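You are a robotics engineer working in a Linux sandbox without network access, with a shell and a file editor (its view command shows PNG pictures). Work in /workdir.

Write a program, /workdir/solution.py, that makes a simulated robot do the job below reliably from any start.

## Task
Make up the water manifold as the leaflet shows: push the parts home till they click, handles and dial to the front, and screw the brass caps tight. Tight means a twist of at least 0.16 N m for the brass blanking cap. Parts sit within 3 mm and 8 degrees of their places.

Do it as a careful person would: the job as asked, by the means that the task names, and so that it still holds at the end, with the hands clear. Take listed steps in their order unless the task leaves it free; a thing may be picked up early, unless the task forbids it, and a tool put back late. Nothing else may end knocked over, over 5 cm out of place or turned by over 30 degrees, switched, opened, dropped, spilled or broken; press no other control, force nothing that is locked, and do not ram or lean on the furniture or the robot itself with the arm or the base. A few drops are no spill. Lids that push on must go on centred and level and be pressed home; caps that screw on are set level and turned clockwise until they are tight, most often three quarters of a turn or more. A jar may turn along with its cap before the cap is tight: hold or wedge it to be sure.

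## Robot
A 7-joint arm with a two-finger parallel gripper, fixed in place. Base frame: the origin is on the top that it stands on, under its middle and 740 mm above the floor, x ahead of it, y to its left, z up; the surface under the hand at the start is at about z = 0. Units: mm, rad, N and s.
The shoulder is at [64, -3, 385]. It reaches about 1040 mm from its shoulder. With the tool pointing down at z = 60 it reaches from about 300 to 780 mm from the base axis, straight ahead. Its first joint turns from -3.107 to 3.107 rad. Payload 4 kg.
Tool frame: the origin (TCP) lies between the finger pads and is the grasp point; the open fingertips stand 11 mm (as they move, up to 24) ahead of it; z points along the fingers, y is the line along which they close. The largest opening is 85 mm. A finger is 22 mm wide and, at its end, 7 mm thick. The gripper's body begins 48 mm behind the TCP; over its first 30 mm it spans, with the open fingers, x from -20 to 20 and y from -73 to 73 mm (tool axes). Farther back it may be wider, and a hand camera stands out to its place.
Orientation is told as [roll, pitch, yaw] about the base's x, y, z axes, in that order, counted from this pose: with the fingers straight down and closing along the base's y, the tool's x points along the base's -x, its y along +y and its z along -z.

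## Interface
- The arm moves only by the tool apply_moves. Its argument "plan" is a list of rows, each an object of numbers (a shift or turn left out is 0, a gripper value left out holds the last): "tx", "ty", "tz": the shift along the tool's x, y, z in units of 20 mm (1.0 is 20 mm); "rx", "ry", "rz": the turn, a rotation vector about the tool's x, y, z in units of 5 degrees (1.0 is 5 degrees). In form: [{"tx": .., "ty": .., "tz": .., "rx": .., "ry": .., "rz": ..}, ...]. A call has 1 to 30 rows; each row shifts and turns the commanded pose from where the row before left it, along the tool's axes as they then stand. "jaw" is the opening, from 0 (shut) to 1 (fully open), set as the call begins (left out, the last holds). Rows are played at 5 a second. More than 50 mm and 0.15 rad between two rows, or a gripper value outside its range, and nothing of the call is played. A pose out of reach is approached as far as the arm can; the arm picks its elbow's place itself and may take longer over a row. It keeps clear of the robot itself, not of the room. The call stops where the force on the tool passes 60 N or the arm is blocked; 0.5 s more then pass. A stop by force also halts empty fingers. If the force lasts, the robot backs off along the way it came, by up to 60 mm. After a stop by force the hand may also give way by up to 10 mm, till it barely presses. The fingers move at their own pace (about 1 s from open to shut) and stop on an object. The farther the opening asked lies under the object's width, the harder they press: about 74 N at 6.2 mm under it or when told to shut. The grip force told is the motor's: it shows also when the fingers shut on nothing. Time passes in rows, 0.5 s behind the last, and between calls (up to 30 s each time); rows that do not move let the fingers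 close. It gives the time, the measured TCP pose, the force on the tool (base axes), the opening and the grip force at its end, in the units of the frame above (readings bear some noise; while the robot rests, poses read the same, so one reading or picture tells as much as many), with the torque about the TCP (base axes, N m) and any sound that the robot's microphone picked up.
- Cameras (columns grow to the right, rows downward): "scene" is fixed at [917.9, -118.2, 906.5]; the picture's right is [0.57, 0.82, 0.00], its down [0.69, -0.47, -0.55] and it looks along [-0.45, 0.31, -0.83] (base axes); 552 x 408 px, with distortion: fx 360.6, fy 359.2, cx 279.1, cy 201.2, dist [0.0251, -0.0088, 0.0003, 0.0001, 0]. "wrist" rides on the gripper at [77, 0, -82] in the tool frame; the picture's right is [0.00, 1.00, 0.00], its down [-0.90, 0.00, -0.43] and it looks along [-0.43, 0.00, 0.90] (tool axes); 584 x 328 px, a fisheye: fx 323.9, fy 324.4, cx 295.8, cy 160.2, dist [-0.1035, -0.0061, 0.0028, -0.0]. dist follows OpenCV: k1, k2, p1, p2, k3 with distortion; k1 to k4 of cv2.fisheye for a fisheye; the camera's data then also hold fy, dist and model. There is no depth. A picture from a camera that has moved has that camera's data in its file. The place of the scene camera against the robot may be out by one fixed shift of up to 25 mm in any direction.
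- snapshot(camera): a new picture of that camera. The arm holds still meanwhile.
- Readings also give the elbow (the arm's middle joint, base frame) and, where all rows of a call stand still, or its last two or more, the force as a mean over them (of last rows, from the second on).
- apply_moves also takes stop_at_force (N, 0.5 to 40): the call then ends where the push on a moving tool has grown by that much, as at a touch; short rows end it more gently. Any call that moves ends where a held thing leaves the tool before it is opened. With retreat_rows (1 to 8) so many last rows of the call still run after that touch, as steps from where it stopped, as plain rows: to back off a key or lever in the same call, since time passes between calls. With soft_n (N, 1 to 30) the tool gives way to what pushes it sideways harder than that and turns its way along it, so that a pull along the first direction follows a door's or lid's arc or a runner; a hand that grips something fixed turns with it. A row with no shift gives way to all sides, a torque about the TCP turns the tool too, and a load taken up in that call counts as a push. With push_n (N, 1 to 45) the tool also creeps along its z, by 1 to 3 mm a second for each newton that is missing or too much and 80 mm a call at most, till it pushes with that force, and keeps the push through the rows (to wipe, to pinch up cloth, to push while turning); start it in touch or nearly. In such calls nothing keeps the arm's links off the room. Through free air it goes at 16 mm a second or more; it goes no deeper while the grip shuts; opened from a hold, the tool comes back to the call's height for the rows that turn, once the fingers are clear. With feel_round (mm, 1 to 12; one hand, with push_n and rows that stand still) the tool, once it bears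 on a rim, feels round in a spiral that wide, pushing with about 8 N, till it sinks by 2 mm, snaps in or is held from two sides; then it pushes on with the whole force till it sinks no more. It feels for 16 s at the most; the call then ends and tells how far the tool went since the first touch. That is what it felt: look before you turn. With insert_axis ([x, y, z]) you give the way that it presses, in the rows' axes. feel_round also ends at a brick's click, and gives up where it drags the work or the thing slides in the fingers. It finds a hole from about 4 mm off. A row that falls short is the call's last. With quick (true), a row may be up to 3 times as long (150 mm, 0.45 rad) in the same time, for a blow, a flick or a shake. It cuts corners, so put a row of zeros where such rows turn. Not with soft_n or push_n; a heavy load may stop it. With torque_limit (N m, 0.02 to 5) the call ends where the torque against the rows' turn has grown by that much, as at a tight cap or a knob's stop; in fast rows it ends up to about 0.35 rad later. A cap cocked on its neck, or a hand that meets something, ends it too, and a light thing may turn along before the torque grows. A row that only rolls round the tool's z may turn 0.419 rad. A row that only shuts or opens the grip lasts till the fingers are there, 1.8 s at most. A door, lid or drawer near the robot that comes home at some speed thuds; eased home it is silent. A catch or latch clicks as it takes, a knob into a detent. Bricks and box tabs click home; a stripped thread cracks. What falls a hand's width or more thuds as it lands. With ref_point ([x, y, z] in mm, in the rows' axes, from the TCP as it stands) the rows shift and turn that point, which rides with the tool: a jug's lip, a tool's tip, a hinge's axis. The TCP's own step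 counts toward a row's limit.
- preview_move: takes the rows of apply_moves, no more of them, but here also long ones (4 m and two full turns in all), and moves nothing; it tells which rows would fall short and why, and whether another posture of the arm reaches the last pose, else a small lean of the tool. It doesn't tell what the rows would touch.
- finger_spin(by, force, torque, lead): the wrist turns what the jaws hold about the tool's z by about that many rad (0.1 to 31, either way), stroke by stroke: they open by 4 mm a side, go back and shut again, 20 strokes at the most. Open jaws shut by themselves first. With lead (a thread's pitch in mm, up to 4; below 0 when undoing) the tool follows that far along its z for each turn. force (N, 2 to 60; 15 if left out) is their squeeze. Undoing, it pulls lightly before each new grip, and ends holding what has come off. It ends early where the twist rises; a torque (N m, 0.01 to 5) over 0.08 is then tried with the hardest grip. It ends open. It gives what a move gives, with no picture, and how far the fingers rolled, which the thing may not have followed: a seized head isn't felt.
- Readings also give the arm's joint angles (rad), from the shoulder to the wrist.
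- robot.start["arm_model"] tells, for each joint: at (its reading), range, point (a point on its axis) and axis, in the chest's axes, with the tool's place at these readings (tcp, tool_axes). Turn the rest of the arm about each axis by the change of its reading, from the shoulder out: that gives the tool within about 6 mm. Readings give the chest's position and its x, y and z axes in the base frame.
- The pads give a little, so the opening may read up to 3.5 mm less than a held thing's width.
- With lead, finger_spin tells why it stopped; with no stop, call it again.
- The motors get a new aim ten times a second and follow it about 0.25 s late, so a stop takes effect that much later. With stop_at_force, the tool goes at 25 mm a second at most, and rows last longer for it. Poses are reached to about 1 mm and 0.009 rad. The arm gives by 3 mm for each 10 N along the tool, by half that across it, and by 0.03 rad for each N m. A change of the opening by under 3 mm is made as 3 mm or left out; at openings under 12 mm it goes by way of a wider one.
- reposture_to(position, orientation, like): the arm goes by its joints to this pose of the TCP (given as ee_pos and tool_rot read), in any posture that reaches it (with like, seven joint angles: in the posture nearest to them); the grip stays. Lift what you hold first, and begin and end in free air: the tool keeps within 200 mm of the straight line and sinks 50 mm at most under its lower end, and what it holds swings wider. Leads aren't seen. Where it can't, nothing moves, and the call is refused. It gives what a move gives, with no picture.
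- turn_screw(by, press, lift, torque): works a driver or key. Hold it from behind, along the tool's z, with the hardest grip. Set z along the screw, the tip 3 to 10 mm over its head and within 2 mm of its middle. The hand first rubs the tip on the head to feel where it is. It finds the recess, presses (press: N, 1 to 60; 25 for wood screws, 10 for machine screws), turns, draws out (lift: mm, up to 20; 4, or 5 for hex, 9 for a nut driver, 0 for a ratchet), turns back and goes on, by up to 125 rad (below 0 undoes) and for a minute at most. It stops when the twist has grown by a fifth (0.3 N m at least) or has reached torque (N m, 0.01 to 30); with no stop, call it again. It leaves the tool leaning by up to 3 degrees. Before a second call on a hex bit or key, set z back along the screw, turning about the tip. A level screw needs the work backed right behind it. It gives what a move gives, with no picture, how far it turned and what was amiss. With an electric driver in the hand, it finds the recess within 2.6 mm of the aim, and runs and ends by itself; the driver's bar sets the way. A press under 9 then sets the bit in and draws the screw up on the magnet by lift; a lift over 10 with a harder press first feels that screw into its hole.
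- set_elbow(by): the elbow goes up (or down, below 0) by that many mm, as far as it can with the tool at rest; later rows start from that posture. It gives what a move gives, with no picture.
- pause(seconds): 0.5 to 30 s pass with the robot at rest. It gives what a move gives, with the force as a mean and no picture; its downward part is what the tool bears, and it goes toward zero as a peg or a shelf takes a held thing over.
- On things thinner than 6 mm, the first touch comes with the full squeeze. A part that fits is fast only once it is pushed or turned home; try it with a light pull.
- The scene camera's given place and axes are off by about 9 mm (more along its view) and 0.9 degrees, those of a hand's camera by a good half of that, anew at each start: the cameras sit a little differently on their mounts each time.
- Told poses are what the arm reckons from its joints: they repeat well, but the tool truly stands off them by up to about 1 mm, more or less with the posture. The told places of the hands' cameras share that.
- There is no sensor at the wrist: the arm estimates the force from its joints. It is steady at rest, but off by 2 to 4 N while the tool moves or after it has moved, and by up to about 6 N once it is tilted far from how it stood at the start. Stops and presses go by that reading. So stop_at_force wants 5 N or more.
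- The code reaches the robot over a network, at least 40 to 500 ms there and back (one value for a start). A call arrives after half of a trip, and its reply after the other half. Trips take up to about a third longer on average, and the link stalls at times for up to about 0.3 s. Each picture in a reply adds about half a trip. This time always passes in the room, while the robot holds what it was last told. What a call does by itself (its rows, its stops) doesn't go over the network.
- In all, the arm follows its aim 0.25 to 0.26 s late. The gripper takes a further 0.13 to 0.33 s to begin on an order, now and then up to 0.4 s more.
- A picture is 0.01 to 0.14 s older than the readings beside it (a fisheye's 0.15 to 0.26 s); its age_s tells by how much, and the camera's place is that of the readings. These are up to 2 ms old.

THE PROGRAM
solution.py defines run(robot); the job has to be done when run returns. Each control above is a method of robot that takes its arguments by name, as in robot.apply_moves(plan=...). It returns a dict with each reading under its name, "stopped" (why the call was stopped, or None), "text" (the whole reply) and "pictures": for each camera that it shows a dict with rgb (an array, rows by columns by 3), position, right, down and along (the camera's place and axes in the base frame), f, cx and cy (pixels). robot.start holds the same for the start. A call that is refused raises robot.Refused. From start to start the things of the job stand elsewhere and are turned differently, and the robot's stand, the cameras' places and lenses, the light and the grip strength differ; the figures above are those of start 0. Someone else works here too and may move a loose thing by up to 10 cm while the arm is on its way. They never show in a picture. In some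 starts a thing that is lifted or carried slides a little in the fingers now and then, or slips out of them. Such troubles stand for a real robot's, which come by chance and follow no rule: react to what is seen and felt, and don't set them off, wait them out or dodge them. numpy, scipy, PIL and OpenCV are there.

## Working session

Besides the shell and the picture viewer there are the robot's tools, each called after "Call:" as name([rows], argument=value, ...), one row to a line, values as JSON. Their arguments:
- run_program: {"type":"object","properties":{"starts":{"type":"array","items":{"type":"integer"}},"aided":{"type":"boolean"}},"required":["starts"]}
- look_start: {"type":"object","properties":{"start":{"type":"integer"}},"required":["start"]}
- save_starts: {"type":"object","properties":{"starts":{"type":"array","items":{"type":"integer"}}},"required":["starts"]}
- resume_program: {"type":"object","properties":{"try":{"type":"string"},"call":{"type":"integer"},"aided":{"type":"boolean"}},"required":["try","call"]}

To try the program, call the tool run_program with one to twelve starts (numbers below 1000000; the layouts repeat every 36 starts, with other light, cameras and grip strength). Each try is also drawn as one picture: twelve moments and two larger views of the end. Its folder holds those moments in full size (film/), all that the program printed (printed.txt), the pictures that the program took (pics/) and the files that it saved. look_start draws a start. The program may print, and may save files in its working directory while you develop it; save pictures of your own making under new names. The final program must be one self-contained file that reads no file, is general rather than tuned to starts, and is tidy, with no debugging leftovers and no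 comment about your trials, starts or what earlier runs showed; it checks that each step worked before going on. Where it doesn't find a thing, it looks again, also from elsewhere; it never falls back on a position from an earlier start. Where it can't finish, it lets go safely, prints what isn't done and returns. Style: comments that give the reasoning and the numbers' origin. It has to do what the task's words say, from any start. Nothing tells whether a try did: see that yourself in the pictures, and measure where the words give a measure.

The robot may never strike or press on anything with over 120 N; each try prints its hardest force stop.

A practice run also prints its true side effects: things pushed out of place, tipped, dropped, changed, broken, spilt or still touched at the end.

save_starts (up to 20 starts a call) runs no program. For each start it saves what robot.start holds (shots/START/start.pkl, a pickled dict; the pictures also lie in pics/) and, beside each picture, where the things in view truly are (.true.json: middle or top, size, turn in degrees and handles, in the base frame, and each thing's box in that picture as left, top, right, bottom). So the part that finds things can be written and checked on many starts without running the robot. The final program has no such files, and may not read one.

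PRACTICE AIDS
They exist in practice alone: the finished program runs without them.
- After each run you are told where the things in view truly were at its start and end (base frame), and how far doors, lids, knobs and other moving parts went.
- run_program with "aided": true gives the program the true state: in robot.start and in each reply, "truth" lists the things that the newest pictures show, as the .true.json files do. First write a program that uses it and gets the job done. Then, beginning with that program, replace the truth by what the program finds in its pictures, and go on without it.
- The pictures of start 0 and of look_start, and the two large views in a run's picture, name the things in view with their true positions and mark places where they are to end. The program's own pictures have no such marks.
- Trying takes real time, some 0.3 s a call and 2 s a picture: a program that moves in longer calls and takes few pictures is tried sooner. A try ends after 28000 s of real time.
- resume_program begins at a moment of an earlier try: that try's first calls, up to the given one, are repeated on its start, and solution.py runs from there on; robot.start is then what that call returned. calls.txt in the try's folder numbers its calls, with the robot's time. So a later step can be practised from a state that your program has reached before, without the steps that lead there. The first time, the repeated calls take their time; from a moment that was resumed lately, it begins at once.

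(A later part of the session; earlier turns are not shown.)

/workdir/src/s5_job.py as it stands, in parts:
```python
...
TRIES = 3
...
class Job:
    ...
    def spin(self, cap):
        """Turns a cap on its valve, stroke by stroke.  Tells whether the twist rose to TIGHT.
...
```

Call:
run_program(starts=[36,38,39,40,42,45,46,47,49,50,53,54])

```text
start 36: the program ran to its end; ended at 1808 s after 693 calls; force stops 0; side effects: none; picture: runs/045_start36/film.png
truly, at the start (base frame, mm): long copper pipe middle [80.0, 298.0, 54.0], turned 0.0 degrees; short copper pipe middle [224.0, 298.0, 39.0], turned 0.0 degrees; long copper pipe middle [128.0, 298.0, 54.0], turned 0.0 degrees; short copper pipe middle [176.0, 298.0, 39.0], turned 0.0 degrees; blue service valve middle [865.0, 140.0, 14.0], turned 128.0 degrees; red service valve middle [595.0, 397.0, 14.0], turned 78.0 degrees; green service valve middle [640.0, 94.0, 14.0], turned 176.0 degrees; brass blanking cap middle [621.0, 214.0, 9.0], turned 72.0 degrees; brass blanking cap middle [715.0, 202.0, 9.0], turned -107.0 degrees; brass blanking cap middle [736.0, 292.0, 9.0], turned -119.0 degrees; straight coupler middle [315.0, 359.0, 13.0], turned 130.0 degrees; test gauge middle [179.0, 182.0, 12.0], turned -95.0 degrees; manifold leaflet middle [322.0, 519.0, 133.0], turned -7.0 degrees
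truly, at the end (base frame, mm): long copper pipe middle [321.0, 213.0, 97.0], turned -50.0 degrees; long copper pipe middle [453.0, 213.0, 97.0], turned -49.0 degrees; short copper pipe middle [387.0, 213.0, 82.0], turned -20.0 degrees; blue service valve middle [321.0, 206.0, 153.0], turned 3.0 degrees; red service valve middle [387.0, 206.0, 123.0], turned 0.0 degrees; green service valve middle [453.0, 206.0, 153.0], turned 1.0 degrees; brass blanking cap middle [387.0, 213.0, 154.0], turned -95.0 degrees; brass blanking cap middle [453.0, 213.0, 184.0], turned 88.0 degrees; brass blanking cap middle [321.0, 213.0, 184.0], turned 76.0 degrees; straight coupler middle [519.0, 213.0, 117.0], turned 88.0 degrees; test gauge middle [519.0, 213.0, 167.0], turned -3.0 degrees; manifold leaflet middle [322.0, 519.0, 133.0], turned -7.0 degrees
#693 DONE t=1807 cpu=115 pics=62

start 38: the program ran to its end; ended at 771 s after 391 calls; force stops 0; side effects: none; picture: runs/045_start38/film.png
truly, at the start (base frame, mm): long copper pipe middle [298.0, 620.0, 54.0], turned -90.0 degrees; short copper pipe middle [298.0, 476.0, 39.0], turned -90.0 degrees; long copper pipe middle [298.0, 572.0, 54.0], turned -90.0 degrees; short copper pipe middle [298.0, 524.0, 39.0], turned -90.0 degrees; blue service valve middle [42.0, 351.0, 14.0], turned -177.0 degrees; red service valve middle [390.0, -199.0, 14.0], turned -84.0 degrees; green service valve middle [417.0, 80.0, 14.0], turned 122.0 degrees; brass blanking cap middle [242.0, 75.0, 9.0], turned -67.0 degrees; brass blanking cap middle [200.0, -87.0, 9.0], turned -124.0 degrees; brass blanking cap middle [361.0, -120.0, 9.0], turned 114.0 degrees; straight coupler middle [363.0, 267.0, 13.0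], turned 151.0 degrees; test gauge middle [360.0, 453.0, 12.0], turned -12.0 degrees; manifold leaflet middle [533.0, 357.0, 133.0], turned -97.0 degrees
truly, at the end (base frame, mm): long copper pipe middle [213.0, 247.0, 97.0], turned -107.0 degrees; short copper pipe middle [213.0, 313.0, 82.0], turned -84.0 degrees; long copper pipe middle [213.0, 379.0, 97.0], turned -82.0 degrees; short copper pipe middle [213.0, 181.0, 82.0], turned -133.0 degrees; blue service valve middle [206.0, 379.0, 153.0], turned -90.0 degrees; red service valve middle [206.0, 313.0, 123.0], turned -90.0 degrees; green service valve middle [206.0, 247.0, 153.0], turned -90.0 degrees; brass blanking cap middle [242.0, 75.0, 9.0], turned -67.0 degrees; brass blanking cap middle [200.0, -87.0, 9.0], turned -124.0 degrees; brass blanking cap middle [361.0, -120.0, 9.0], turned 114.0 degrees; straight coupler middle [213.0, 181.0, 117.0], turned -54.0 degrees; test gauge middle [360.0, 453.0, 12.0], turned -12.0 degrees
#377 trouble: stopped in row 5: the arm was blocked (upper arm on something outside); the commanded pose is now the measured one
#383 trouble: stopped in row 5: the arm was blocked (upper arm on something outside); the commanded pose is now the measured one
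#389 trouble: stopped in row 5: the arm was blocked (upper arm on something outside); the commanded pose is now the measured one
#391 not done: cap, cap, cap, gauge

start 39: the program ran to its end; ended at 1967 s after 760 calls; force stops 0; side effects: none; picture: runs/045_start39/film.png
truly, at the start (base frame, mm): long copper pipe middle [770.0, 152.0, 54.0], turned -180.0 degrees; short copper pipe middle [626.0, 152.0, 39.0], turned -180.0 degrees; long copper pipe middle [722.0, 152.0, 54.0], turned -180.0 degrees; short copper pipe middle [674.0, 152.0, 39.0], turned -180.0 degrees; blue service valve middle [407.0, 405.0, 14.0], turned 66.0 degrees; red service valve middle [40.0, 293.0, 14.0], turned 2.0 degrees; green service valve middle [329.0, 473.0, 14.0], turned -89.0 degrees; brass blanking cap middle [203.0, 198.0, 9.0], turned 98.0 degrees; brass blanking cap middle [163.0, 86.0, 9.0], turned -49.0 degrees; brass blanking cap middle [174.0, 302.0, 9.0], turned -164.0 degrees; straight coupler middle [554.0, 372.0, 13.0], turned 46.0 degrees; test gauge middle [612.0, 94.0, 12.0], turned -104.0 degrees; manifold leaflet middle [396.0, -83.0, 133.0], turned 173.0 degrees
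truly, at the end (base frame, mm): long copper pipe middle [529.0, 237.0, 97.0], turned -171.0 degrees; long copper pipe middle [397.0, 237.0, 97.0], turned -157.0 degrees; short copper pipe middle [463.0, 237.0, 82.0], turned -159.0 degrees; blue service valve middle [529.0, 244.0, 153.0], turned -177.0 degrees; red service valve middle [463.0, 244.0, 123.0], turned -178.0 degrees; green service valve middle [397.0, 244.0, 153.0], turned 178.0 degrees; brass blanking cap middle [397.0, 237.0, 184.0], turned -97.0 degrees; brass blanking cap middle [529.0, 237.0, 184.0], turned 168.0 degrees; brass blanking cap middle [463.0, 237.0, 154.0], turned -28.0 degrees; straight coupler middle [331.0, 237.0, 117.0], turned 112.0 degrees; test gauge middle [331.0, 237.0, 167.0], turned -179.0 degrees; manifold leaflet middle [396.0, -83.0, 133.0], turned 173.0 degrees
#204 trouble: stopped in row 14: the held thing left the tool; the commanded pose is now the measured one
#300 trouble: out of reach
#302 trouble: the way is out of reach
#760 DONE t=1967 cpu=142 pics=70

start 40: the program ran to its end; ended at 1833 s after 869 calls; force stops 0; side effects: none; picture: runs/045_start40/film.png
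truly, at the start (base frame, mm): long copper pipe middle [80.0, 298.0, 54.0], turned 0.0 degrees; short copper pipe middle [224.0, 298.0, 39.0], turned 0.0 degrees; long copper pipe middle [128.0, 298.0, 54.0], turned 0.0 degrees; short copper pipe middle [176.0, 298.0, 39.0], turned 0.0 degrees; blue service valve middle [524.0, 67.0, 14.0], turned 168.0 degrees; red service valve middle [801.0, 359.0, 14.0], turned -116.0 degrees; green service valve middle [795.0, 20.0, 14.0], turned -170.0 degrees; brass blanking cap middle [637.0, 198.0, 9.0], turned -156.0 degrees; brass blanking cap middle [641.0, 353.0, 9.0], turned 0.0 degrees; brass blanking cap middle [785.0, 165.0, 9.0], turned -20.0 degrees; straight coupler middle [394.0, 6.0, 13.0], turned 78.0 degrees; test gauge middle [-3.0, 332.0, 48.0], turned -50.0 degrees
truly, at the end (base frame, mm): long copper pipe middle [321.0, 213.0, 97.0], turned -8.0 degrees; long copper pipe middle [453.0, 213.0, 97.0], turned -59.0 degrees; short copper pipe middle [387.0, 213.0, 82.0], turned -16.0 degrees; blue service valve middle [321.0, 206.0, 153.0], turned 0.0 degrees; red service valve middle [387.0, 206.0, 123.0], turned -2.0 degrees; green service valve middle [452.0, 206.0, 153.0], turned -4.0 degrees; brass blanking cap middle [387.0, 213.0, 154.0], turned 42.0 degrees; brass blanking cap middle [453.0, 213.0, 185.0], turned 170.0 degrees; straight coupler middle [519.0, 213.0, 117.0], turned -74.0 degrees; test gauge middle [519.0, 213.0, 167.0], turned 0.0 degrees; manifold leaflet middle [382.0, 463.0, 133.0], turned 9.0 degrees
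#236 trouble: the way is out of reach
#319 trouble: out of reach
#366 trouble: the green valve does not show on its seat
#869 DONE t=1833 cpu=153 pics=79

start 42: the program ran to its end; ended at 1680 s after 712 calls; force stops 0; side effects: none; picture: runs/045_start42/film.png
truly, at the start (base frame, mm): long copper pipe middle [267.0, 154.0, 54.0], turned -45.0 degrees; short copper pipe middle [369.0, 52.0, 39.0], turned -45.0 degrees; long copper pipe middle [301.0, 120.0, 54.0], turned -45.0 degrees; short copper pipe middle [335.0, 86.0, 39.0], turned -45.0 degrees; blue service valve middle [539.0, -472.0, 14.0], turned -30.0 degrees; red service valve middle [517.0, -342.0, 14.0], turned -140.0 degrees; green service valve middle [769.0, -185.0, 14.0], turned 168.0 degrees; brass blanking cap middle [610.0, -177.0, 9.0], turned 15.0 degrees; brass blanking cap middle [693.0, -213.0, 9.0], turned 36.0 degrees; brass blanking cap middle [819.0, -367.0, 9.0], turned -15.0 degrees; straight coupler middle [365.0, 151.0, 13.0], turned -73.0 degrees; test gauge middle [477.0, -72.0, 17.0], turned 86.0 degrees; manifold leaflet middle [603.0, 125.0, 133.0], turned -46.0 degrees
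truly, at the end (base frame, mm): long copper pipe middle [378.0, -76.0, 97.0], turned -92.0 degrees; short copper pipe middle [518.0, -216.0, 82.0], turned -71.0 degrees; long copper pipe middle [471.0, -170.0, 97.0], turned -86.0 degrees; short copper pipe middle [424.0, -123.0, 82.0], turned -69.0 degrees; blue service valve middle [373.0, -81.0, 153.0], turned -46.0 degrees; red service valve middle [419.0, -128.0, 123.0], turned -46.0 degrees; green service valve middle [466.0, -174.0, 153.0], turned -45.0 degrees; brass blanking cap middle [424.0, -123.0, 154.0], turned -147.0 degrees; brass blanking cap middle [471.0, -170.0, 184.0], turned 168.0 degrees; straight coupler middle [518.0, -216.0, 117.0], turned -120.0 degrees; test gauge middle [518.0, -216.0, 167.0], turned -45.0 degrees; manifold leaflet middle [603.0, 125.0, 133.0], turned -46.0 degrees
#712 DONE t=1680 cpu=119 pics=62

start 45: the program ran to its end; ended at 1625 s after 710 calls; force stops 0; side effects: none; picture: runs/045_start45/film.png
truly, at the start (base frame, mm): long copper pipe middle [298.0, 20.0, 54.0], turned -90.0 degrees; short copper pipe middle [298.0, -124.0, 39.0], turned -90.0 degrees; long copper pipe middle [298.0, -28.0, 54.0], turned -90.0 degrees; short copper pipe middle [298.0, -76.0, 39.0], turned -90.0 degrees; blue service valve middle [211.0, -531.0, 14.0], turned 148.0 degrees; red service valve middle [173.0, -753.0, 14.0], turned -23.0 degrees; green service valve middle [34.0, -552.0, 14.0], turned 71.0 degrees; brass blanking cap middle [352.0, -571.0, 9.0], turned -124.0 degrees; brass blanking cap middle [257.0, -640.0, 9.0], turned -65.0 degrees; brass blanking cap middle [354.0, -746.0, 9.0], turned -29.0 degrees; straight coupler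 middle [432.0, -53.0, 13.0], turned -174.0 degrees; test gauge middle [349.0, -229.0, 12.0], turned -175.0 degrees; manifold leaflet middle [528.0, -355.0, 133.0], turned -97.0 degrees
truly, at the end (base frame, mm): long copper pipe middle [213.0, -353.0, 97.0], turned -165.0 degrees; long copper pipe middle [213.0, -221.0, 97.0], turned -135.0 degrees; short copper pipe middle [213.0, -287.0, 82.0], turned -135.0 degrees; blue service valve middle [206.0, -221.0, 153.0], turned -88.0 degrees; red service valve middle [206.0, -287.0, 123.0], turned -92.0 degrees; green service valve middle [206.0, -353.0, 153.0], turned -88.0 degrees; brass blanking cap middle [213.0, -287.0, 154.0], turned 54.0 degrees; brass blanking cap middle [213.0, -353.0, 184.0], turned 149.0 degrees; straight coupler middle [213.0, -419.0, 117.0], turned -116.0 degrees; test gauge middle [213.0, -419.0, 167.0], turned -90.0 degrees; manifold leaflet middle [528.0, -355.0, 133.0], turned -97.0 degrees
#620 trouble: the way is out of reach
#710 DONE t=1625 cpu=118 pics=66

start 46: the program ran to its end; ended at 1019 s after 472 calls; force stops 0; side effects: none; picture: runs/045_start46/film.png
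truly, at the start (base frame, mm): long copper pipe middle [649.0, 228.0, 54.0], turned -135.0 degrees; short copper pipe middle [547.0, 126.0, 39.0], turned -135.0 degrees; long copper pipe middle [615.0, 194.0, 54.0], turned -135.0 degrees; short copper pipe middle [581.0, 160.0, 39.0], turned -135.0 degrees; blue service valve middle [219.0, -350.0, 14.0], turned -103.0 degrees; red service valve middle [-83.0, -185.0, 14.0], turned -155.0 degrees; green service valve middle [410.0, -20.0, 14.0], turned -132.0 degrees; brass blanking cap middle [209.0, -133.0, 9.0], turned -180.0 degrees; brass blanking cap middle [299.0, -208.0, 9.0], turned -126.0 degrees; straight coupler middle [534.0, 36.0, 13.0], turned -95.0 degrees; test gauge middle [745.0, 84.0, 12.0], turned 108.0 degrees; manifold leaflet middle [529.0, -227.0, 133.0], turned -128.0 degrees
truly, at the end (base frame, mm): long copper pipe middle [325.0, 24.0, 97.0], turned -140.0 degrees; long copper pipe middle [419.0, 117.0, 97.0], turned -125.0 degrees; short copper pipe middle [279.0, -23.0, 82.0], turned 145.0 degrees; blue service valve middle [414.0, 122.0, 153.0], turned -135.0 degrees; red service valve middle [367.0, 76.0, 123.0], turned -136.0 degrees; green service valve middle [320.0, 29.0, 153.0], turned -135.0 degrees; brass blanking cap middle [364.0, -187.0, 9.0], turned 152.0 degrees; brass blanking cap middle [372.0, 71.0, 154.0], turned 115.0 degrees; brass blanking cap middle [6.0, -245.0, 9.0], turned 145.0 degrees; straight coupler middle [279.0, -23.0, 117.0], turned -61.0 degrees; test gauge middle [745.0, 84.0, 12.0], turned 108.0 degrees; manifold leaflet middle [529.0, -227.0, 133.0], turned -128.0 degrees
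#448 trouble: stopped in row 12: the held thing left the tool; the commanded pose is now the measured one
#462 trouble: the hand finds no hold on the cap
#470 trouble: the hand finds no hold on the cap
#472 not done: cap, cap, gauge

start 47: the program ran to its end; ended at 914 s after 398 calls; force stops 0; side effects: none; picture: runs/045_start47/film.png
truly, at the start (base frame, mm): long copper pipe middle [80.0, 298.0, 54.0], turned 0.0 degrees; short copper pipe middle [224.0, 298.0, 39.0], turned 0.0 degrees; long copper pipe middle [128.0, 298.0, 54.0], turned 0.0 degrees; short copper pipe middle [176.0, 298.0, 39.0], turned 0.0 degrees; blue service valve middle [544.0, 47.0, 14.0], turned 101.0 degrees; red service valve middle [763.0, 113.0, 14.0], turned -41.0 degrees; green service valve middle [785.0, 337.0, 14.0], turned -27.0 degrees; brass blanking cap middle [611.0, 156.0, 9.0], turned -96.0 degrees; brass blanking cap middle [734.0, 208.0, 9.0], turned -8.0 degrees; brass blanking cap middle [814.0, 222.0, 9.0], turned -18.0 degrees; straight coupler middle [180.0, 364.0, 13.0], turned 65.0 degrees; test gauge middle [336.0, 114.0, 16.0], turned 3.0 degrees; manifold leaflet middle [461.0, 504.0, 133.0], turned 19.0 degrees
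truly, at the end (base frame, mm): long copper pipe middle [321.0, 213.0, 97.0], turned -10.0 degrees; short copper pipe middle [224.0, 298.0, 39.0], turned 0.0 degrees; long copper pipe middle [363.0, 259.0, 20.0], turned 79.0 degrees; short copper pipe middle [387.0, 213.0, 82.0], turned -16.0 degrees; blue service valve middle [544.0, 47.0, 14.0], turned 101.0 degrees; red service valve middle [763.0, 113.0, 14.0], turned -41.0 degrees; green service valve middle [785.0, 337.0, 14.0], turned -27.0 degrees; brass blanking cap middle [611.0, 156.0, 9.0], turned -96.0 degrees; brass blanking cap middle [734.0, 208.0, 9.0], turned -8.0 degrees; brass blanking cap middle [814.0, 222.0, 9.0], turned -18.0 degrees; straight coupler middle [180.0, 364.0, 13.0], turned 65.0 degrees; test gauge middle [336.0, 114.0, 16.0], turned 3.0 degrees
#99 trouble: stopped in row 15: the held thing left the tool; the commanded pose is now the measured one
#249 trouble: not to be seen: long pipe
#396 trouble: not to be seen: long pipe
#398 not done: long pipe, short pipe, blue valve, red valve, green valve, coupler, cap, cap, cap, gauge

start 49: the program ran to its end; ended at 468 s after 201 calls; force stops 0; side effects: none; picture: runs/045_start49/film.png
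truly, at the start (base frame, mm): long copper pipe middle [80.0, 298.0, 54.0], turned 0.0 degrees; short copper pipe middle [224.0, 298.0, 39.0], turned 0.0 degrees; long copper pipe middle [128.0, 298.0, 54.0], turned 0.0 degrees; short copper pipe middle [176.0, 298.0, 39.0], turned 0.0 degrees; blue service valve middle [444.0, 18.0, 14.0], turned -127.0 degrees; red service valve middle [848.0, 178.0, 14.0], turned 126.0 degrees; green service valve middle [593.0, -18.0, 14.0], turned 152.0 degrees; brass blanking cap middle [610.0, 161.0, 9.0], turned 58.0 degrees; brass blanking cap middle [681.0, 169.0, 9.0], turned 90.0 degrees; brass blanking cap middle [838.0, 330.0, 9.0], turned -11.0 degrees; straight coupler middle [477.0, 97.0, 13.0], turned -126.0 degrees; test gauge middle [326.0, 95.0, 12.0], turned -119.0 degrees; manifold leaflet middle [434.0, 499.0, 133.0], turned -4.0 degrees
truly, at the end (base frame, mm): long copper pipe middle [321.0, 213.0, 97.0], turned -7.0 degrees; short copper pipe middle [519.0, 213.0, 82.0], turned -33.0 degrees; long copper pipe middle [453.0, 213.0, 97.0], turned -54.0 degrees; short copper pipe middle [387.0, 213.0, 82.0], turned -21.0 degrees; blue service valve middle [327.0, 211.0, 154.0], turned 74.0 degrees; red service valve middle [848.0, 178.0, 14.0], turned 126.0 degrees; green service valve middle [593.0, -18.0, 14.0], turned 152.0 degrees; brass blanking cap middle [610.0, 161.0, 9.0], turned 58.0 degrees; brass blanking cap middle [681.0, 169.0, 9.0], turned 90.0 degrees; brass blanking cap middle [838.0, 330.0, 9.0], turned -11.0 degrees; straight coupler middle [477.0, 97.0, 13.0], turned -126.0 degrees; test gauge middle [326.0, 95.0, 12.0], turned -119.0 degrees; manifold leaflet middle [434.0,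 499.0, 133.0], turned -4.0 degrees
#164 trouble: the way is out of reach
#165 trouble: the way is out of reach
#168 trouble: not to be seen: blue valve
#199 trouble: no place from which to look
#201 not done: blue valve, red valve, green valve, coupler, cap, cap, cap, gauge

start 50: the program ran to its end; ended at 384 s after 183 calls; force stops 0; side effects: none; picture: runs/045_start50/film.png
truly, at the start (base frame, mm): long copper pipe middle [197.0, 225.0, 54.0], turned -45.0 degrees; short copper pipe middle [298.0, 123.0, 39.0], turned -45.0 degrees; long copper pipe middle [230.0, 191.0, 54.0], turned -45.0 degrees; short copper pipe middle [264.0, 157.0, 39.0], turned -45.0 degrees; blue service valve middle [496.0, -337.0, 14.0], turned 75.0 degrees; red service valve middle [587.0, -387.0, 14.0], turned -93.0 degrees; green service valve middle [553.0, -90.0, 14.0], turned -98.0 degrees; brass blanking cap middle [608.0, -140.0, 9.0], turned -42.0 degrees; brass blanking cap middle [673.0, -224.0, 9.0], turned -43.0 degrees; brass blanking cap middle [817.0, -348.0, 9.0], turned 64.0 degrees; straight coupler middle [256.0, -137.0, 13.0], turned 102.0 degrees; test gauge middle [275.0, 310.0, 12.0], turned 16.0 degrees; manifold leaflet middle [593.0, 176.0, 133.0], turned -35.0 degrees
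truly, at the end (base frame, mm): short copper pipe middle [447.0, -146.0, 82.0], turned -84.0 degrees; long copper pipe middle [400.0, -99.0, 97.0], turned -105.0 degrees; short copper pipe middle [354.0, -52.0, 82.0], turned -56.0 degrees; blue service valve middle [302.0, -10.0, 154.0], turned -46.0 degrees; red service valve middle [587.0, -387.0, 14.0], turned -93.0 degrees; green service valve middle [553.0, -90.0, 14.0], turned -98.0 degrees; brass blanking cap middle [608.0, -140.0, 9.0], turned -42.0 degrees; brass blanking cap middle [673.0, -224.0, 9.0], turned -43.0 degrees; brass blanking cap middle [817.0, -348.0, 9.0], turned 64.0 degrees; straight coupler middle [256.0, -137.0, 13.0], turned 102.0 degrees; test gauge middle [275.0, 310.0, 12.0], turned 16.0 degrees; manifold leaflet middle [593.0, 176.0, 133.0], turned -35.0 degrees
#169 trouble: the way is out of reach
#176 trouble: the way is out of reach
#181 trouble: the way is out of reach
#183 not done: blue valve, red valve, green valve, coupler, cap, cap, cap, gauge

start 53: the program ran to its end; ended at 1594 s after 688 calls; force stops 0; side effects: wm gauge is still touched; picture: runs/045_start53/film.png
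truly, at the start (base frame, mm): long copper pipe middle [130.0, 248.0, 54.0], turned 0.0 degrees; short copper pipe middle [274.0, 248.0, 39.0], turned 0.0 degrees; long copper pipe middle [178.0, 248.0, 54.0], turned 0.0 degrees; short copper pipe middle [226.0, 248.0, 39.0], turned 0.0 degrees; blue service valve middle [565.0, 68.0, 14.0], turned -179.0 degrees; red service valve middle [781.0, 295.0, 14.0], turned 171.0 degrees; green service valve middle [487.0, 269.0, 14.0], turned -83.0 degrees; brass blanking cap middle [626.0, 252.0, 9.0], turned 122.0 degrees; brass blanking cap middle [773.0, 137.0, 9.0], turned -9.0 degrees; brass blanking cap middle [809.0, 219.0, 9.0], turned 118.0 degrees; straight coupler middle [68.0, 440.0, 13.0], turned 159.0 degrees; test gauge middle [159.0, 347.0, 12.0], turned 140.0 degrees
truly, at the end (base frame, mm): long copper pipe middle [503.0, 163.0, 97.0], turned -57.0 degrees; short copper pipe middle [569.0, 163.0, 82.0], turned -31.0 degrees; long copper pipe middle [371.0, 163.0, 97.0], turned -27.0 degrees; short copper pipe middle [437.0, 163.0, 82.0], turned -28.0 degrees; blue service valve middle [371.0, 156.0, 153.0], turned -2.0 degrees; red service valve middle [437.0, 156.0, 123.0], turned -1.0 degrees; green service valve middle [503.0, 156.0, 153.0], turned 0.0 degrees; brass blanking cap middle [371.0, 163.0, 184.0], turned -90.0 degrees; brass blanking cap middle [437.0, 163.0, 154.0], turned -173.0 degrees; brass blanking cap middle [503.0, 163.0, 184.0], turned -57.0 degrees; straight coupler middle [569.0, 163.0, 117.0], turned -73.0 degrees; test gauge middle [570.0, 163.0, 269.0], turned 26.0 degrees; manifold leaflet middle [569.0, 472.0, 133.0], turned 3.0 degrees
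#683 trouble: out of reach
#685 trouble: no place from which to look
#687 trouble: no place from which to look
#688 not done: gauge

start 54: the program ran to its end; ended at 1432 s after 664 calls; force stops 0; side effects: none; picture: runs/045_start54/film.png
truly, at the start (base frame, mm): long copper pipe middle [80.0, 298.0, 54.0], turned 0.0 degrees; short copper pipe middle [224.0, 298.0, 39.0], turned 0.0 degrees; long copper pipe middle [128.0, 298.0, 54.0], turned 0.0 degrees; short copper pipe middle [176.0, 298.0, 39.0], turned 0.0 degrees; blue service valve middle [520.0, -16.0, 14.0], turned 118.0 degrees; red service valve middle [640.0, 121.0, 14.0], turned 116.0 degrees; green service valve middle [581.0, 323.0, 14.0], turned 126.0 degrees; brass blanking cap middle [630.0, 200.0, 9.0], turned -51.0 degrees; brass blanking cap middle [751.0, 206.0, 9.0], turned -34.0 degrees; brass blanking cap middle [836.0, 183.0, 9.0], turned -21.0 degrees; straight coupler middle [271.0, 356.0, 13.0], turned 88.0 degrees; test gauge middle [226.0, 74.0, 12.0], turned -4.0 degrees; manifold leaflet middle [440.0, 521.0, 133.0], turned 4.0 degrees
truly, at the end (base frame, mm): long copper pipe middle [453.0, 213.0, 97.0], turned -42.0 degrees; blue service valve middle [317.0, 208.0, 154.0], turned -37.0 degrees; red service valve middle [387.0, 206.0, 123.0], turned -3.0 degrees; green service valve middle [453.0, 206.0, 153.0], turned 0.0 degrees; brass blanking cap middle [387.0, 213.0, 154.0], turned 153.0 degrees; brass blanking cap middle [321.0, 213.0, 191.0], turned -129.0 degrees; brass blanking cap middle [836.0, 183.0, 9.0], turned -21.0 degrees; straight coupler middle [519.0, 213.0, 117.0], turned -79.0 degrees; test gauge middle [226.0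, 74.0, 12.0], turned -4.0 degrees; manifold leaflet middle [440.0, 521.0, 133.0], turned 4.0 degrees
#226 trouble: the way is out of reach
#482 trouble: the blue valve has come loose
#522 trouble: the cap has not clicked
#662 trouble: the cap has not gone down its thread
#664 not done: cap, cap, gauge
```

```bash
cd /workdir
for s in 49:155:168 50:160:177 53:672:688 38:370:379; do IFS=: read a b c <<< "$s"; echo "== $a"; awk -v b=$b -v c=$c '/^#/{n=substr($1,2)+0} n>=b&&n<=c' runs/045_start$a/log.txt | cut -c1-190; done
```

```text
== 49
#155 330.2 apply_moves12  p=[486.8, -26.3, 80.6] F=[-3.0, -0.2, -0.2] w=61.1 q=[0.1, 1.2, 0.7, 1.3, 2.3, -1.6, -2.8]  
#156 332.3 set_elbow {'by': 400} p=[487.8, -25.9, 80.9] F=[-3.2, 0.8, 1.1] w=61.1 q=[-0.2, 1.1, 0.1, 1.3, 2.7, -1.4, -3.0]  OUT OF REACH
#157 333.8 apply_moves2  p=[504.8, -29.0, 88.1] F=[-3.0, -1.9, 0.3] w=61.1 q=[0.1, 1.4, 0.8, 1.0, 2.2, -1.9, -3.1]  
#158 335.1 pause {'seconds': 0.5} p=[504.7, -29.4, 88.1] F=[-2.9, -1.7, 0.3] w=61.1 q=[0.1, 1.4, 0.8, 1.0, 2.2, -1.9, -3.1]  
#159 snapshot 17 pick/logged
#160 339.8 apply_moves16 {'stop_at_force': 9} p=[459.9, 4.1, 32.7] F=[-1.4, -2.0, 1.1] w=61.1 q=[0.2, 1.4, 0.8, 1.3, 2.2, -1.7, -3.0]  
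#161 341.4 apply_moves4 {'stop_at_force': 9} p=[454.3, 9.2, 25.4] F=[-1.0, -0.4, 1.7] w=61.1 q=[0.2, 1.4, 0.8, 1.3, 2.2, -1.7, -3.0]  
#162 343.7 apply_moves1 {'jaw': 0.0} p=[455.2, 9.3, 25.7] F=[-2.2, -0.3, 1.1] w=41.9 q=[0.2, 1.4, 0.8, 1.3, 2.2, -1.7, -3.0]  
#163 345.9 apply_moves7 {'stop_at_force': 25} p=[455.0, 9.6, 55.9] F=[-1.6, -1.2, -1.8] w=41.9 q=[0.2, 1.4, 0.8, 1.3, 2.2, -1.7, -3.0]  
#164 347.3 set_elbow {'by': 400} p=[455.5, 9.3, 55.5] F=[-3.1, 1.2, 0.3] w=41.9 q=[0.1, 1.3, 0.6, 1.3, 2.3, -1.6, -3.0]  OUT OF REACH
>> trouble: the way is out of reach
#165 348.5 set_elbow {'by': 400} p=[455.2, 9.2, 55.0] F=[-3.1, 1.2, 0.2] w=41.9 q=[0.1, 1.3, 0.6, 1.3, 2.3, -1.6, -3.0]  OUT OF REACH
>> trouble: the way is out of reach
#166 350.1 apply_moves1 {'jaw': 0.6458823529411765} p=[455.3, 9.2, 55.1] F=[-3.0, 1.1, 0.7] w=55.4 q=[0.1, 1.3, 0.6, 1.3, 2.3, -1.6, -3.0]  
#167 351.3 apply_moves2  p=[454.7, 9.2, 106.2] F=[-2.0, 1.0, -0.4] w=55.4 q=[0.1, 1.2, 0.7, 1.3, 2.4, -1.7, -3.0]  
#168 352.4 set_elbow {'by': 400} p=[454.8, 9.1, 105.4] F=[-1.7, 1.0, -1.1] w=55.4 q=[0.1, 1.2, 0.7, 1.3, 2.4, -1.7, -3.0]  OUT OF REACH
>> trouble: not to be seen: blue valve
== 50
#160 348.5 apply_moves8 {'stop_at_force': 7} p=[311.0, -19.4, 180.0] F=[-0.3, -3.7, -1.8] w=41.1 q=[0.1, 1.0, 0.9, 1.9, 2.4, -1.5, -2.8]  stopped in row 8: the force on the tool changed by a
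>>   insert blue valve: touched True at [-0.1 -0.7 12.6] F [-0.3 -3.7 -1.8] [ 0.5 -0.4]
#161 350.0 apply_moves1 {'jaw': 0.6411764705882353} p=[311.6, -18.5, 179.8] F=[-0.4, -2.3, -1.1] w=54.7 q=[0.1, 1.0, 0.8, 1.9, 2.4, -1.5, -2.8]  
#162 351.5 apply_moves3  p=[311.5, -18.7, 240.5] F=[-0.2, -3.1, -1.3] w=54.7 q=[0.2, 0.8, 0.9, 1.9, 2.5, -1.6, -2.8]  
#163 353.3 set_elbow {'by': 400} p=[311.6, -18.9, 240.6] F=[1.7, -3.2, -0.2] w=54.7 q=[-0.0, 0.7, 0.6, 1.9, 2.6, -1.5, -3.1]  OUT OF REACH
#164 355.1 apply_moves1 {'jaw': 1.0} p=[311.5, -18.8, 240.5] F=[1.7, -3.2, -0.1] w=84.7 q=[-0.0, 0.7, 0.6, 1.9, 2.6, -1.5, -3.1]  
#165 358.4 apply_moves12  p=[300.4, -12.7, 261.8] F=[0.1, -0.7, -0.3] w=84.7 q=[0.5, -0.0, 0.7, 2.4, 2.9, -0.6, -2.6]  
#166 359.5 set_elbow {'by': 400} p=[300.0, -13.0, 261.6] F=[-0.1, -1.1, -0.5] w=84.7 q=[0.5, -0.0, 0.7, 2.4, 2.9, -0.6, -2.6]  OUT OF REACH
#167 360.5 apply_moves1  p=[300.9, -14.0, 272.2] F=[-0.7, -1.6, 0.5] w=84.7 q=[0.5, -0.1, 0.7, 2.5, 3.1, -0.6, -2.7]  
#168 361.9 pause {'seconds': 0.5} p=[300.9, -14.0, 272.2] F=[-0.5, -1.4, 0.2] w=84.7 q=[0.5, -0.1, 0.7, 2.5, 3.1, -0.6, -2.7]  
#169 snapshot 18 looks_at_seat/logged
>>   front blue valve: -1.6 colour 0.60 edge 0.84
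>> trouble: the way is out of reach
#170 365.3 apply_moves2  p=[300.0, -14.0, 322.7] F=[0.6, -1.4, -0.5] w=84.7 q=[0.1, -0.2, 0.3, 2.3, 3.1, -0.8, -2.8]  
#171 366.5 set_elbow {'by': 400} p=[300.1, -13.9, 322.3] F=[0.4, -1.4, -0.7] w=84.7 q=[0.1, -0.2, 0.3, 2.3, 3.1, -0.8, -2.8]  OUT OF REACH
#172 368.2 apply_moves4  p=[302.5, -23.4, 280.5] F=[1.0, 0.1, -1.1] w=84.7 q=[0.1, -0.0, 0.5, 2.4, 2.8, -0.8, -2.1]  
#173 369.4 set_elbow {'by': 400} p=[302.5, -23.4, 280.8] F=[1.0, 0.1, -1.2] w=84.7 q=[0.1, -0.0, 0.5, 2.4, 2.8, -0.8, -2.1]  OUT OF REACH
#174 370.4 apply_moves1  p=[303.6, -25.7, 271.7] F=[0.9, -0.5, -0.5] w=84.7 q=[0.1, 0.0, 0.5, 2.4, 2.8, -0.8, -1.9]  
#175 371.7 pause {'seconds': 0.5} p=[303.6, -25.6, 271.5] F=[0.8, -0.8, -0.6] w=84.7 q=[0.1, 0.0, 0.5, 2.4, 2.8, -0.7, -1.9]  
#176 snapshot 19 looks_at_seat/logged
>>   front blue valve: -1.5 colour 0.52 edge 0.81
>> trouble: the way is out of reach
#177 375.1 apply_moves2  p=[303.9, -25.9, 320.7] F=[0.6, -1.4, -0.9] w=84.7 q=[0.1, -0.1, 0.5, 2.3, 2.9, -0.9, -2.1]  
== 53
#672 1565.8 apply_moves1 {'jaw': 0.5176470588235295} p=[535.5, 108.4, 267.0] F=[2.3, -1.5, -0.5] w=44.4 q=[-0.7, 0.6, -0.9, 2.1, -3.0, -0.2, 2.7]  
#673 1571.2 apply_moves23  p=[569.3, 162.9, 263.4] F=[-1.6, 0.2, -0.6] w=44.4 q=[0.0, 0.7, -0.5, 1.4, -2.8, -1.1, -0.6]  
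#674 1574.0 apply_moves11 {'stop_at_force': 9} p=[569.4, 162.8, 212.6] F=[-0.9, 0.7, -0.7] w=44.4 q=[0.0, 0.8, -0.5, 1.4, -2.7, -1.0, -0.6]  
#675 1575.1 apply_moves2 {'stop_at_force': 9} p=[569.8, 161.7, 203.5] F=[0.3, -0.1, -1.7] w=44.4 q=[0.0, 0.8, -0.5, 1.5, -2.7, -1.0, -0.6]  
#676 1577.0 apply_moves1 {'jaw': 0.23529411764705882} p=[569.8, 161.9, 203.6] F=[0.2, 0.2, -1.8] w=24.1 q=[0.0, 0.8, -0.5, 1.5, -2.7, -1.0, -0.6]  
>>   width 24.1
#677 1579.9 apply_moves11  p=[569.1, 162.2, 203.5] F=[-0.2, -1.4, 0.1] w=24.1 q=[0.0, 0.8, -0.5, 1.5, -2.7, -1.0, -1.9]  
#678 1581.0 set_elbow {'by': 400} p=[569.1, 162.2, 203.5] F=[-0.7, -1.4, 0.7] w=24.1 q=[0.1, 0.8, -0.4, 1.5, -2.8, -1.0, -1.8]  OUT OF REACH
#679 1582.9 apply_moves6  p=[569.0, 162.3, 203.5] F=[0.8, -0.7, 0.6] w=24.1 q=[0.1, 0.8, -0.4, 1.5, -2.8, -1.0, -2.6]  
#680 1584.0 set_elbow {'by': 400} p=[568.9, 162.3, 203.4] F=[0.5, -0.6, 1.7] w=24.1 q=[0.1, 0.8, -0.3, 1.5, -2.9, -1.0, -2.5]  OUT OF REACH
#681 1585.6 apply_moves5  p=[568.9, 162.2, 203.5] F=[-0.5, -0.9, 0.1] w=24.1 q=[0.2, 0.7, -0.2, 1.5, -3.0, -0.9, -3.0]  
#682 1586.6 set_elbow {'by': 400} p=[568.8, 162.4, 203.5] F=[-0.5, -1.2, -0.4] w=24.1 q=[0.2, 0.7, -0.2, 1.5, -3.0, -0.9, -3.0]  OUT OF REACH
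#683 1587.6 apply_moves4  p=[569.0, 162.1, 203.5] F=[-2.7, -0.6, -1.5] w=24.1 q=[0.2, 0.7, -0.1, 1.5, -3.1, -0.9, -3.1]  OUT OF REACH
>> trouble: out of reach
#684 1588.6 apply_moves2  p=[569.5, 161.8, 253.0] F=[0.7, -1.2, -1.0] w=24.1 q=[0.2, 0.7, -0.1, 1.4, -3.1, -1.1, -3.0]  
#685 1589.6 set_elbow {'by': 400} p=[569.6, 162.0, 252.8] F=[0.7, -1.2, -0.7] w=24.1 q=[0.2, 0.7, -0.1, 1.4, -3.1, -1.1, -3.0]  OUT OF REACH
>> trouble: no place from which to look
#686 1591.3 apply_moves3  p=[569.2, 162.1, 304.2] F=[-0.4, -1.4, -3.4] w=24.1 q=[0.2, 0.6, -0.1, 1.3, -3.1, -1.2, -3.0]  
#687 1592.2 set_elbow {'by': 400} p=[569.5, 161.9, 303.1] F=[-0.2, -1.2, -3.3] w=24.1 q=[0.2, 0.6, -0.1, 1.3, -3.1, -1.2, -3.0]  OUT OF REACH
>> trouble: no place from which to look
#688 1593.7 set_elbow {'by': 400} p=[569.6, 161.9, 303.2] F=[-0.2, -1.3, -3.0] w=24.1 q=[0.2, 0.6, -0.1, 1.3, -3.1, -1.2, -3.0]  OUT OF REACH
>> not done: gauge
== 38
#370 741.7 apply_moves2  p=[211.1, 179.0, 170.5] F=[-2.0, -0.1, 29.5] w=0.0 q=[0.8, 0.4, -0.0, 2.4, -0.1, 0.5, 1.3]  
#371 742.7 apply_moves2  p=[210.5, 179.1, 169.3] F=[-3.0, 1.9, 34.9] w=0.0 q=[0.8, 0.4, -0.0, 2.4, -0.1, 0.5, 1.3] snap 
>>   press coupler: lean 10 0.9/[0, -1, 8] 0.8/[0, -1, 15] 0.7/[-1, -1, 24] 0.6/[-2, -1, 30] -0.6/[-3, 1, 35] [-0.1 -0.9] snap
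#372 744.5 apply_moves6  p=[210.6, 179.1, 203.2] F=[0.2, 0.9, 0.1] w=0.0 q=[0.8, 0.3, -0.0, 2.3, -0.1, 0.7, 1.3]  
#373 746.9 apply_moves1 {'jaw': 1.0} p=[210.6, 179.2, 202.8] F=[0.1, 0.8, 0.1] w=85.3 q=[0.8, 0.3, -0.0, 2.3, -0.1, 0.7, 1.3]  
#374 750.9 apply_moves17  p=[336.3, -145.1, 122.1] F=[1.3, 1.0, 0.4] w=85.3 q=[-1.1, 0.7, -0.3, 2.3, -0.8, 0.4, 2.6]  
#375 752.0 pause {'seconds': 0.5} p=[336.7, -145.0, 122.2] F=[1.8, 1.4, 0.5] w=85.3 q=[-1.1, 0.7, -0.3, 2.3, -0.8, 0.4, 2.6]  
#376 snapshot 39 inspect/logged
#377 754.6 apply_moves7  p=[327.3, -148.9, 113.5] F=[1.5, 1.3, 0.0] w=85.3 q=[-1.2, 0.8, -0.2, 2.3, -1.0, 0.5, 2.6]  stopped in row 5: the arm was blocked (upper arm on something outside); t
>> trouble: stopped in row 5: the arm was blocked (upper arm on something outside); the commanded pose is now the measured one
#378 755.7 apply_moves2  p=[327.2, -148.8, 163.4] F=[1.0, 0.7, -0.2] w=85.3 q=[-1.2, 0.6, -0.1, 2.3, -0.9, 0.6, 2.5]  
#379 756.6 set_elbow {'by': 400} p=[327.2, -148.9, 163.4] F=[0.9, 0.7, -0.2] w=85.3 q=[-1.2, 0.6, -0.1, 2.3, -0.9, 0.6, 2.5]  OUT OF REACH
```

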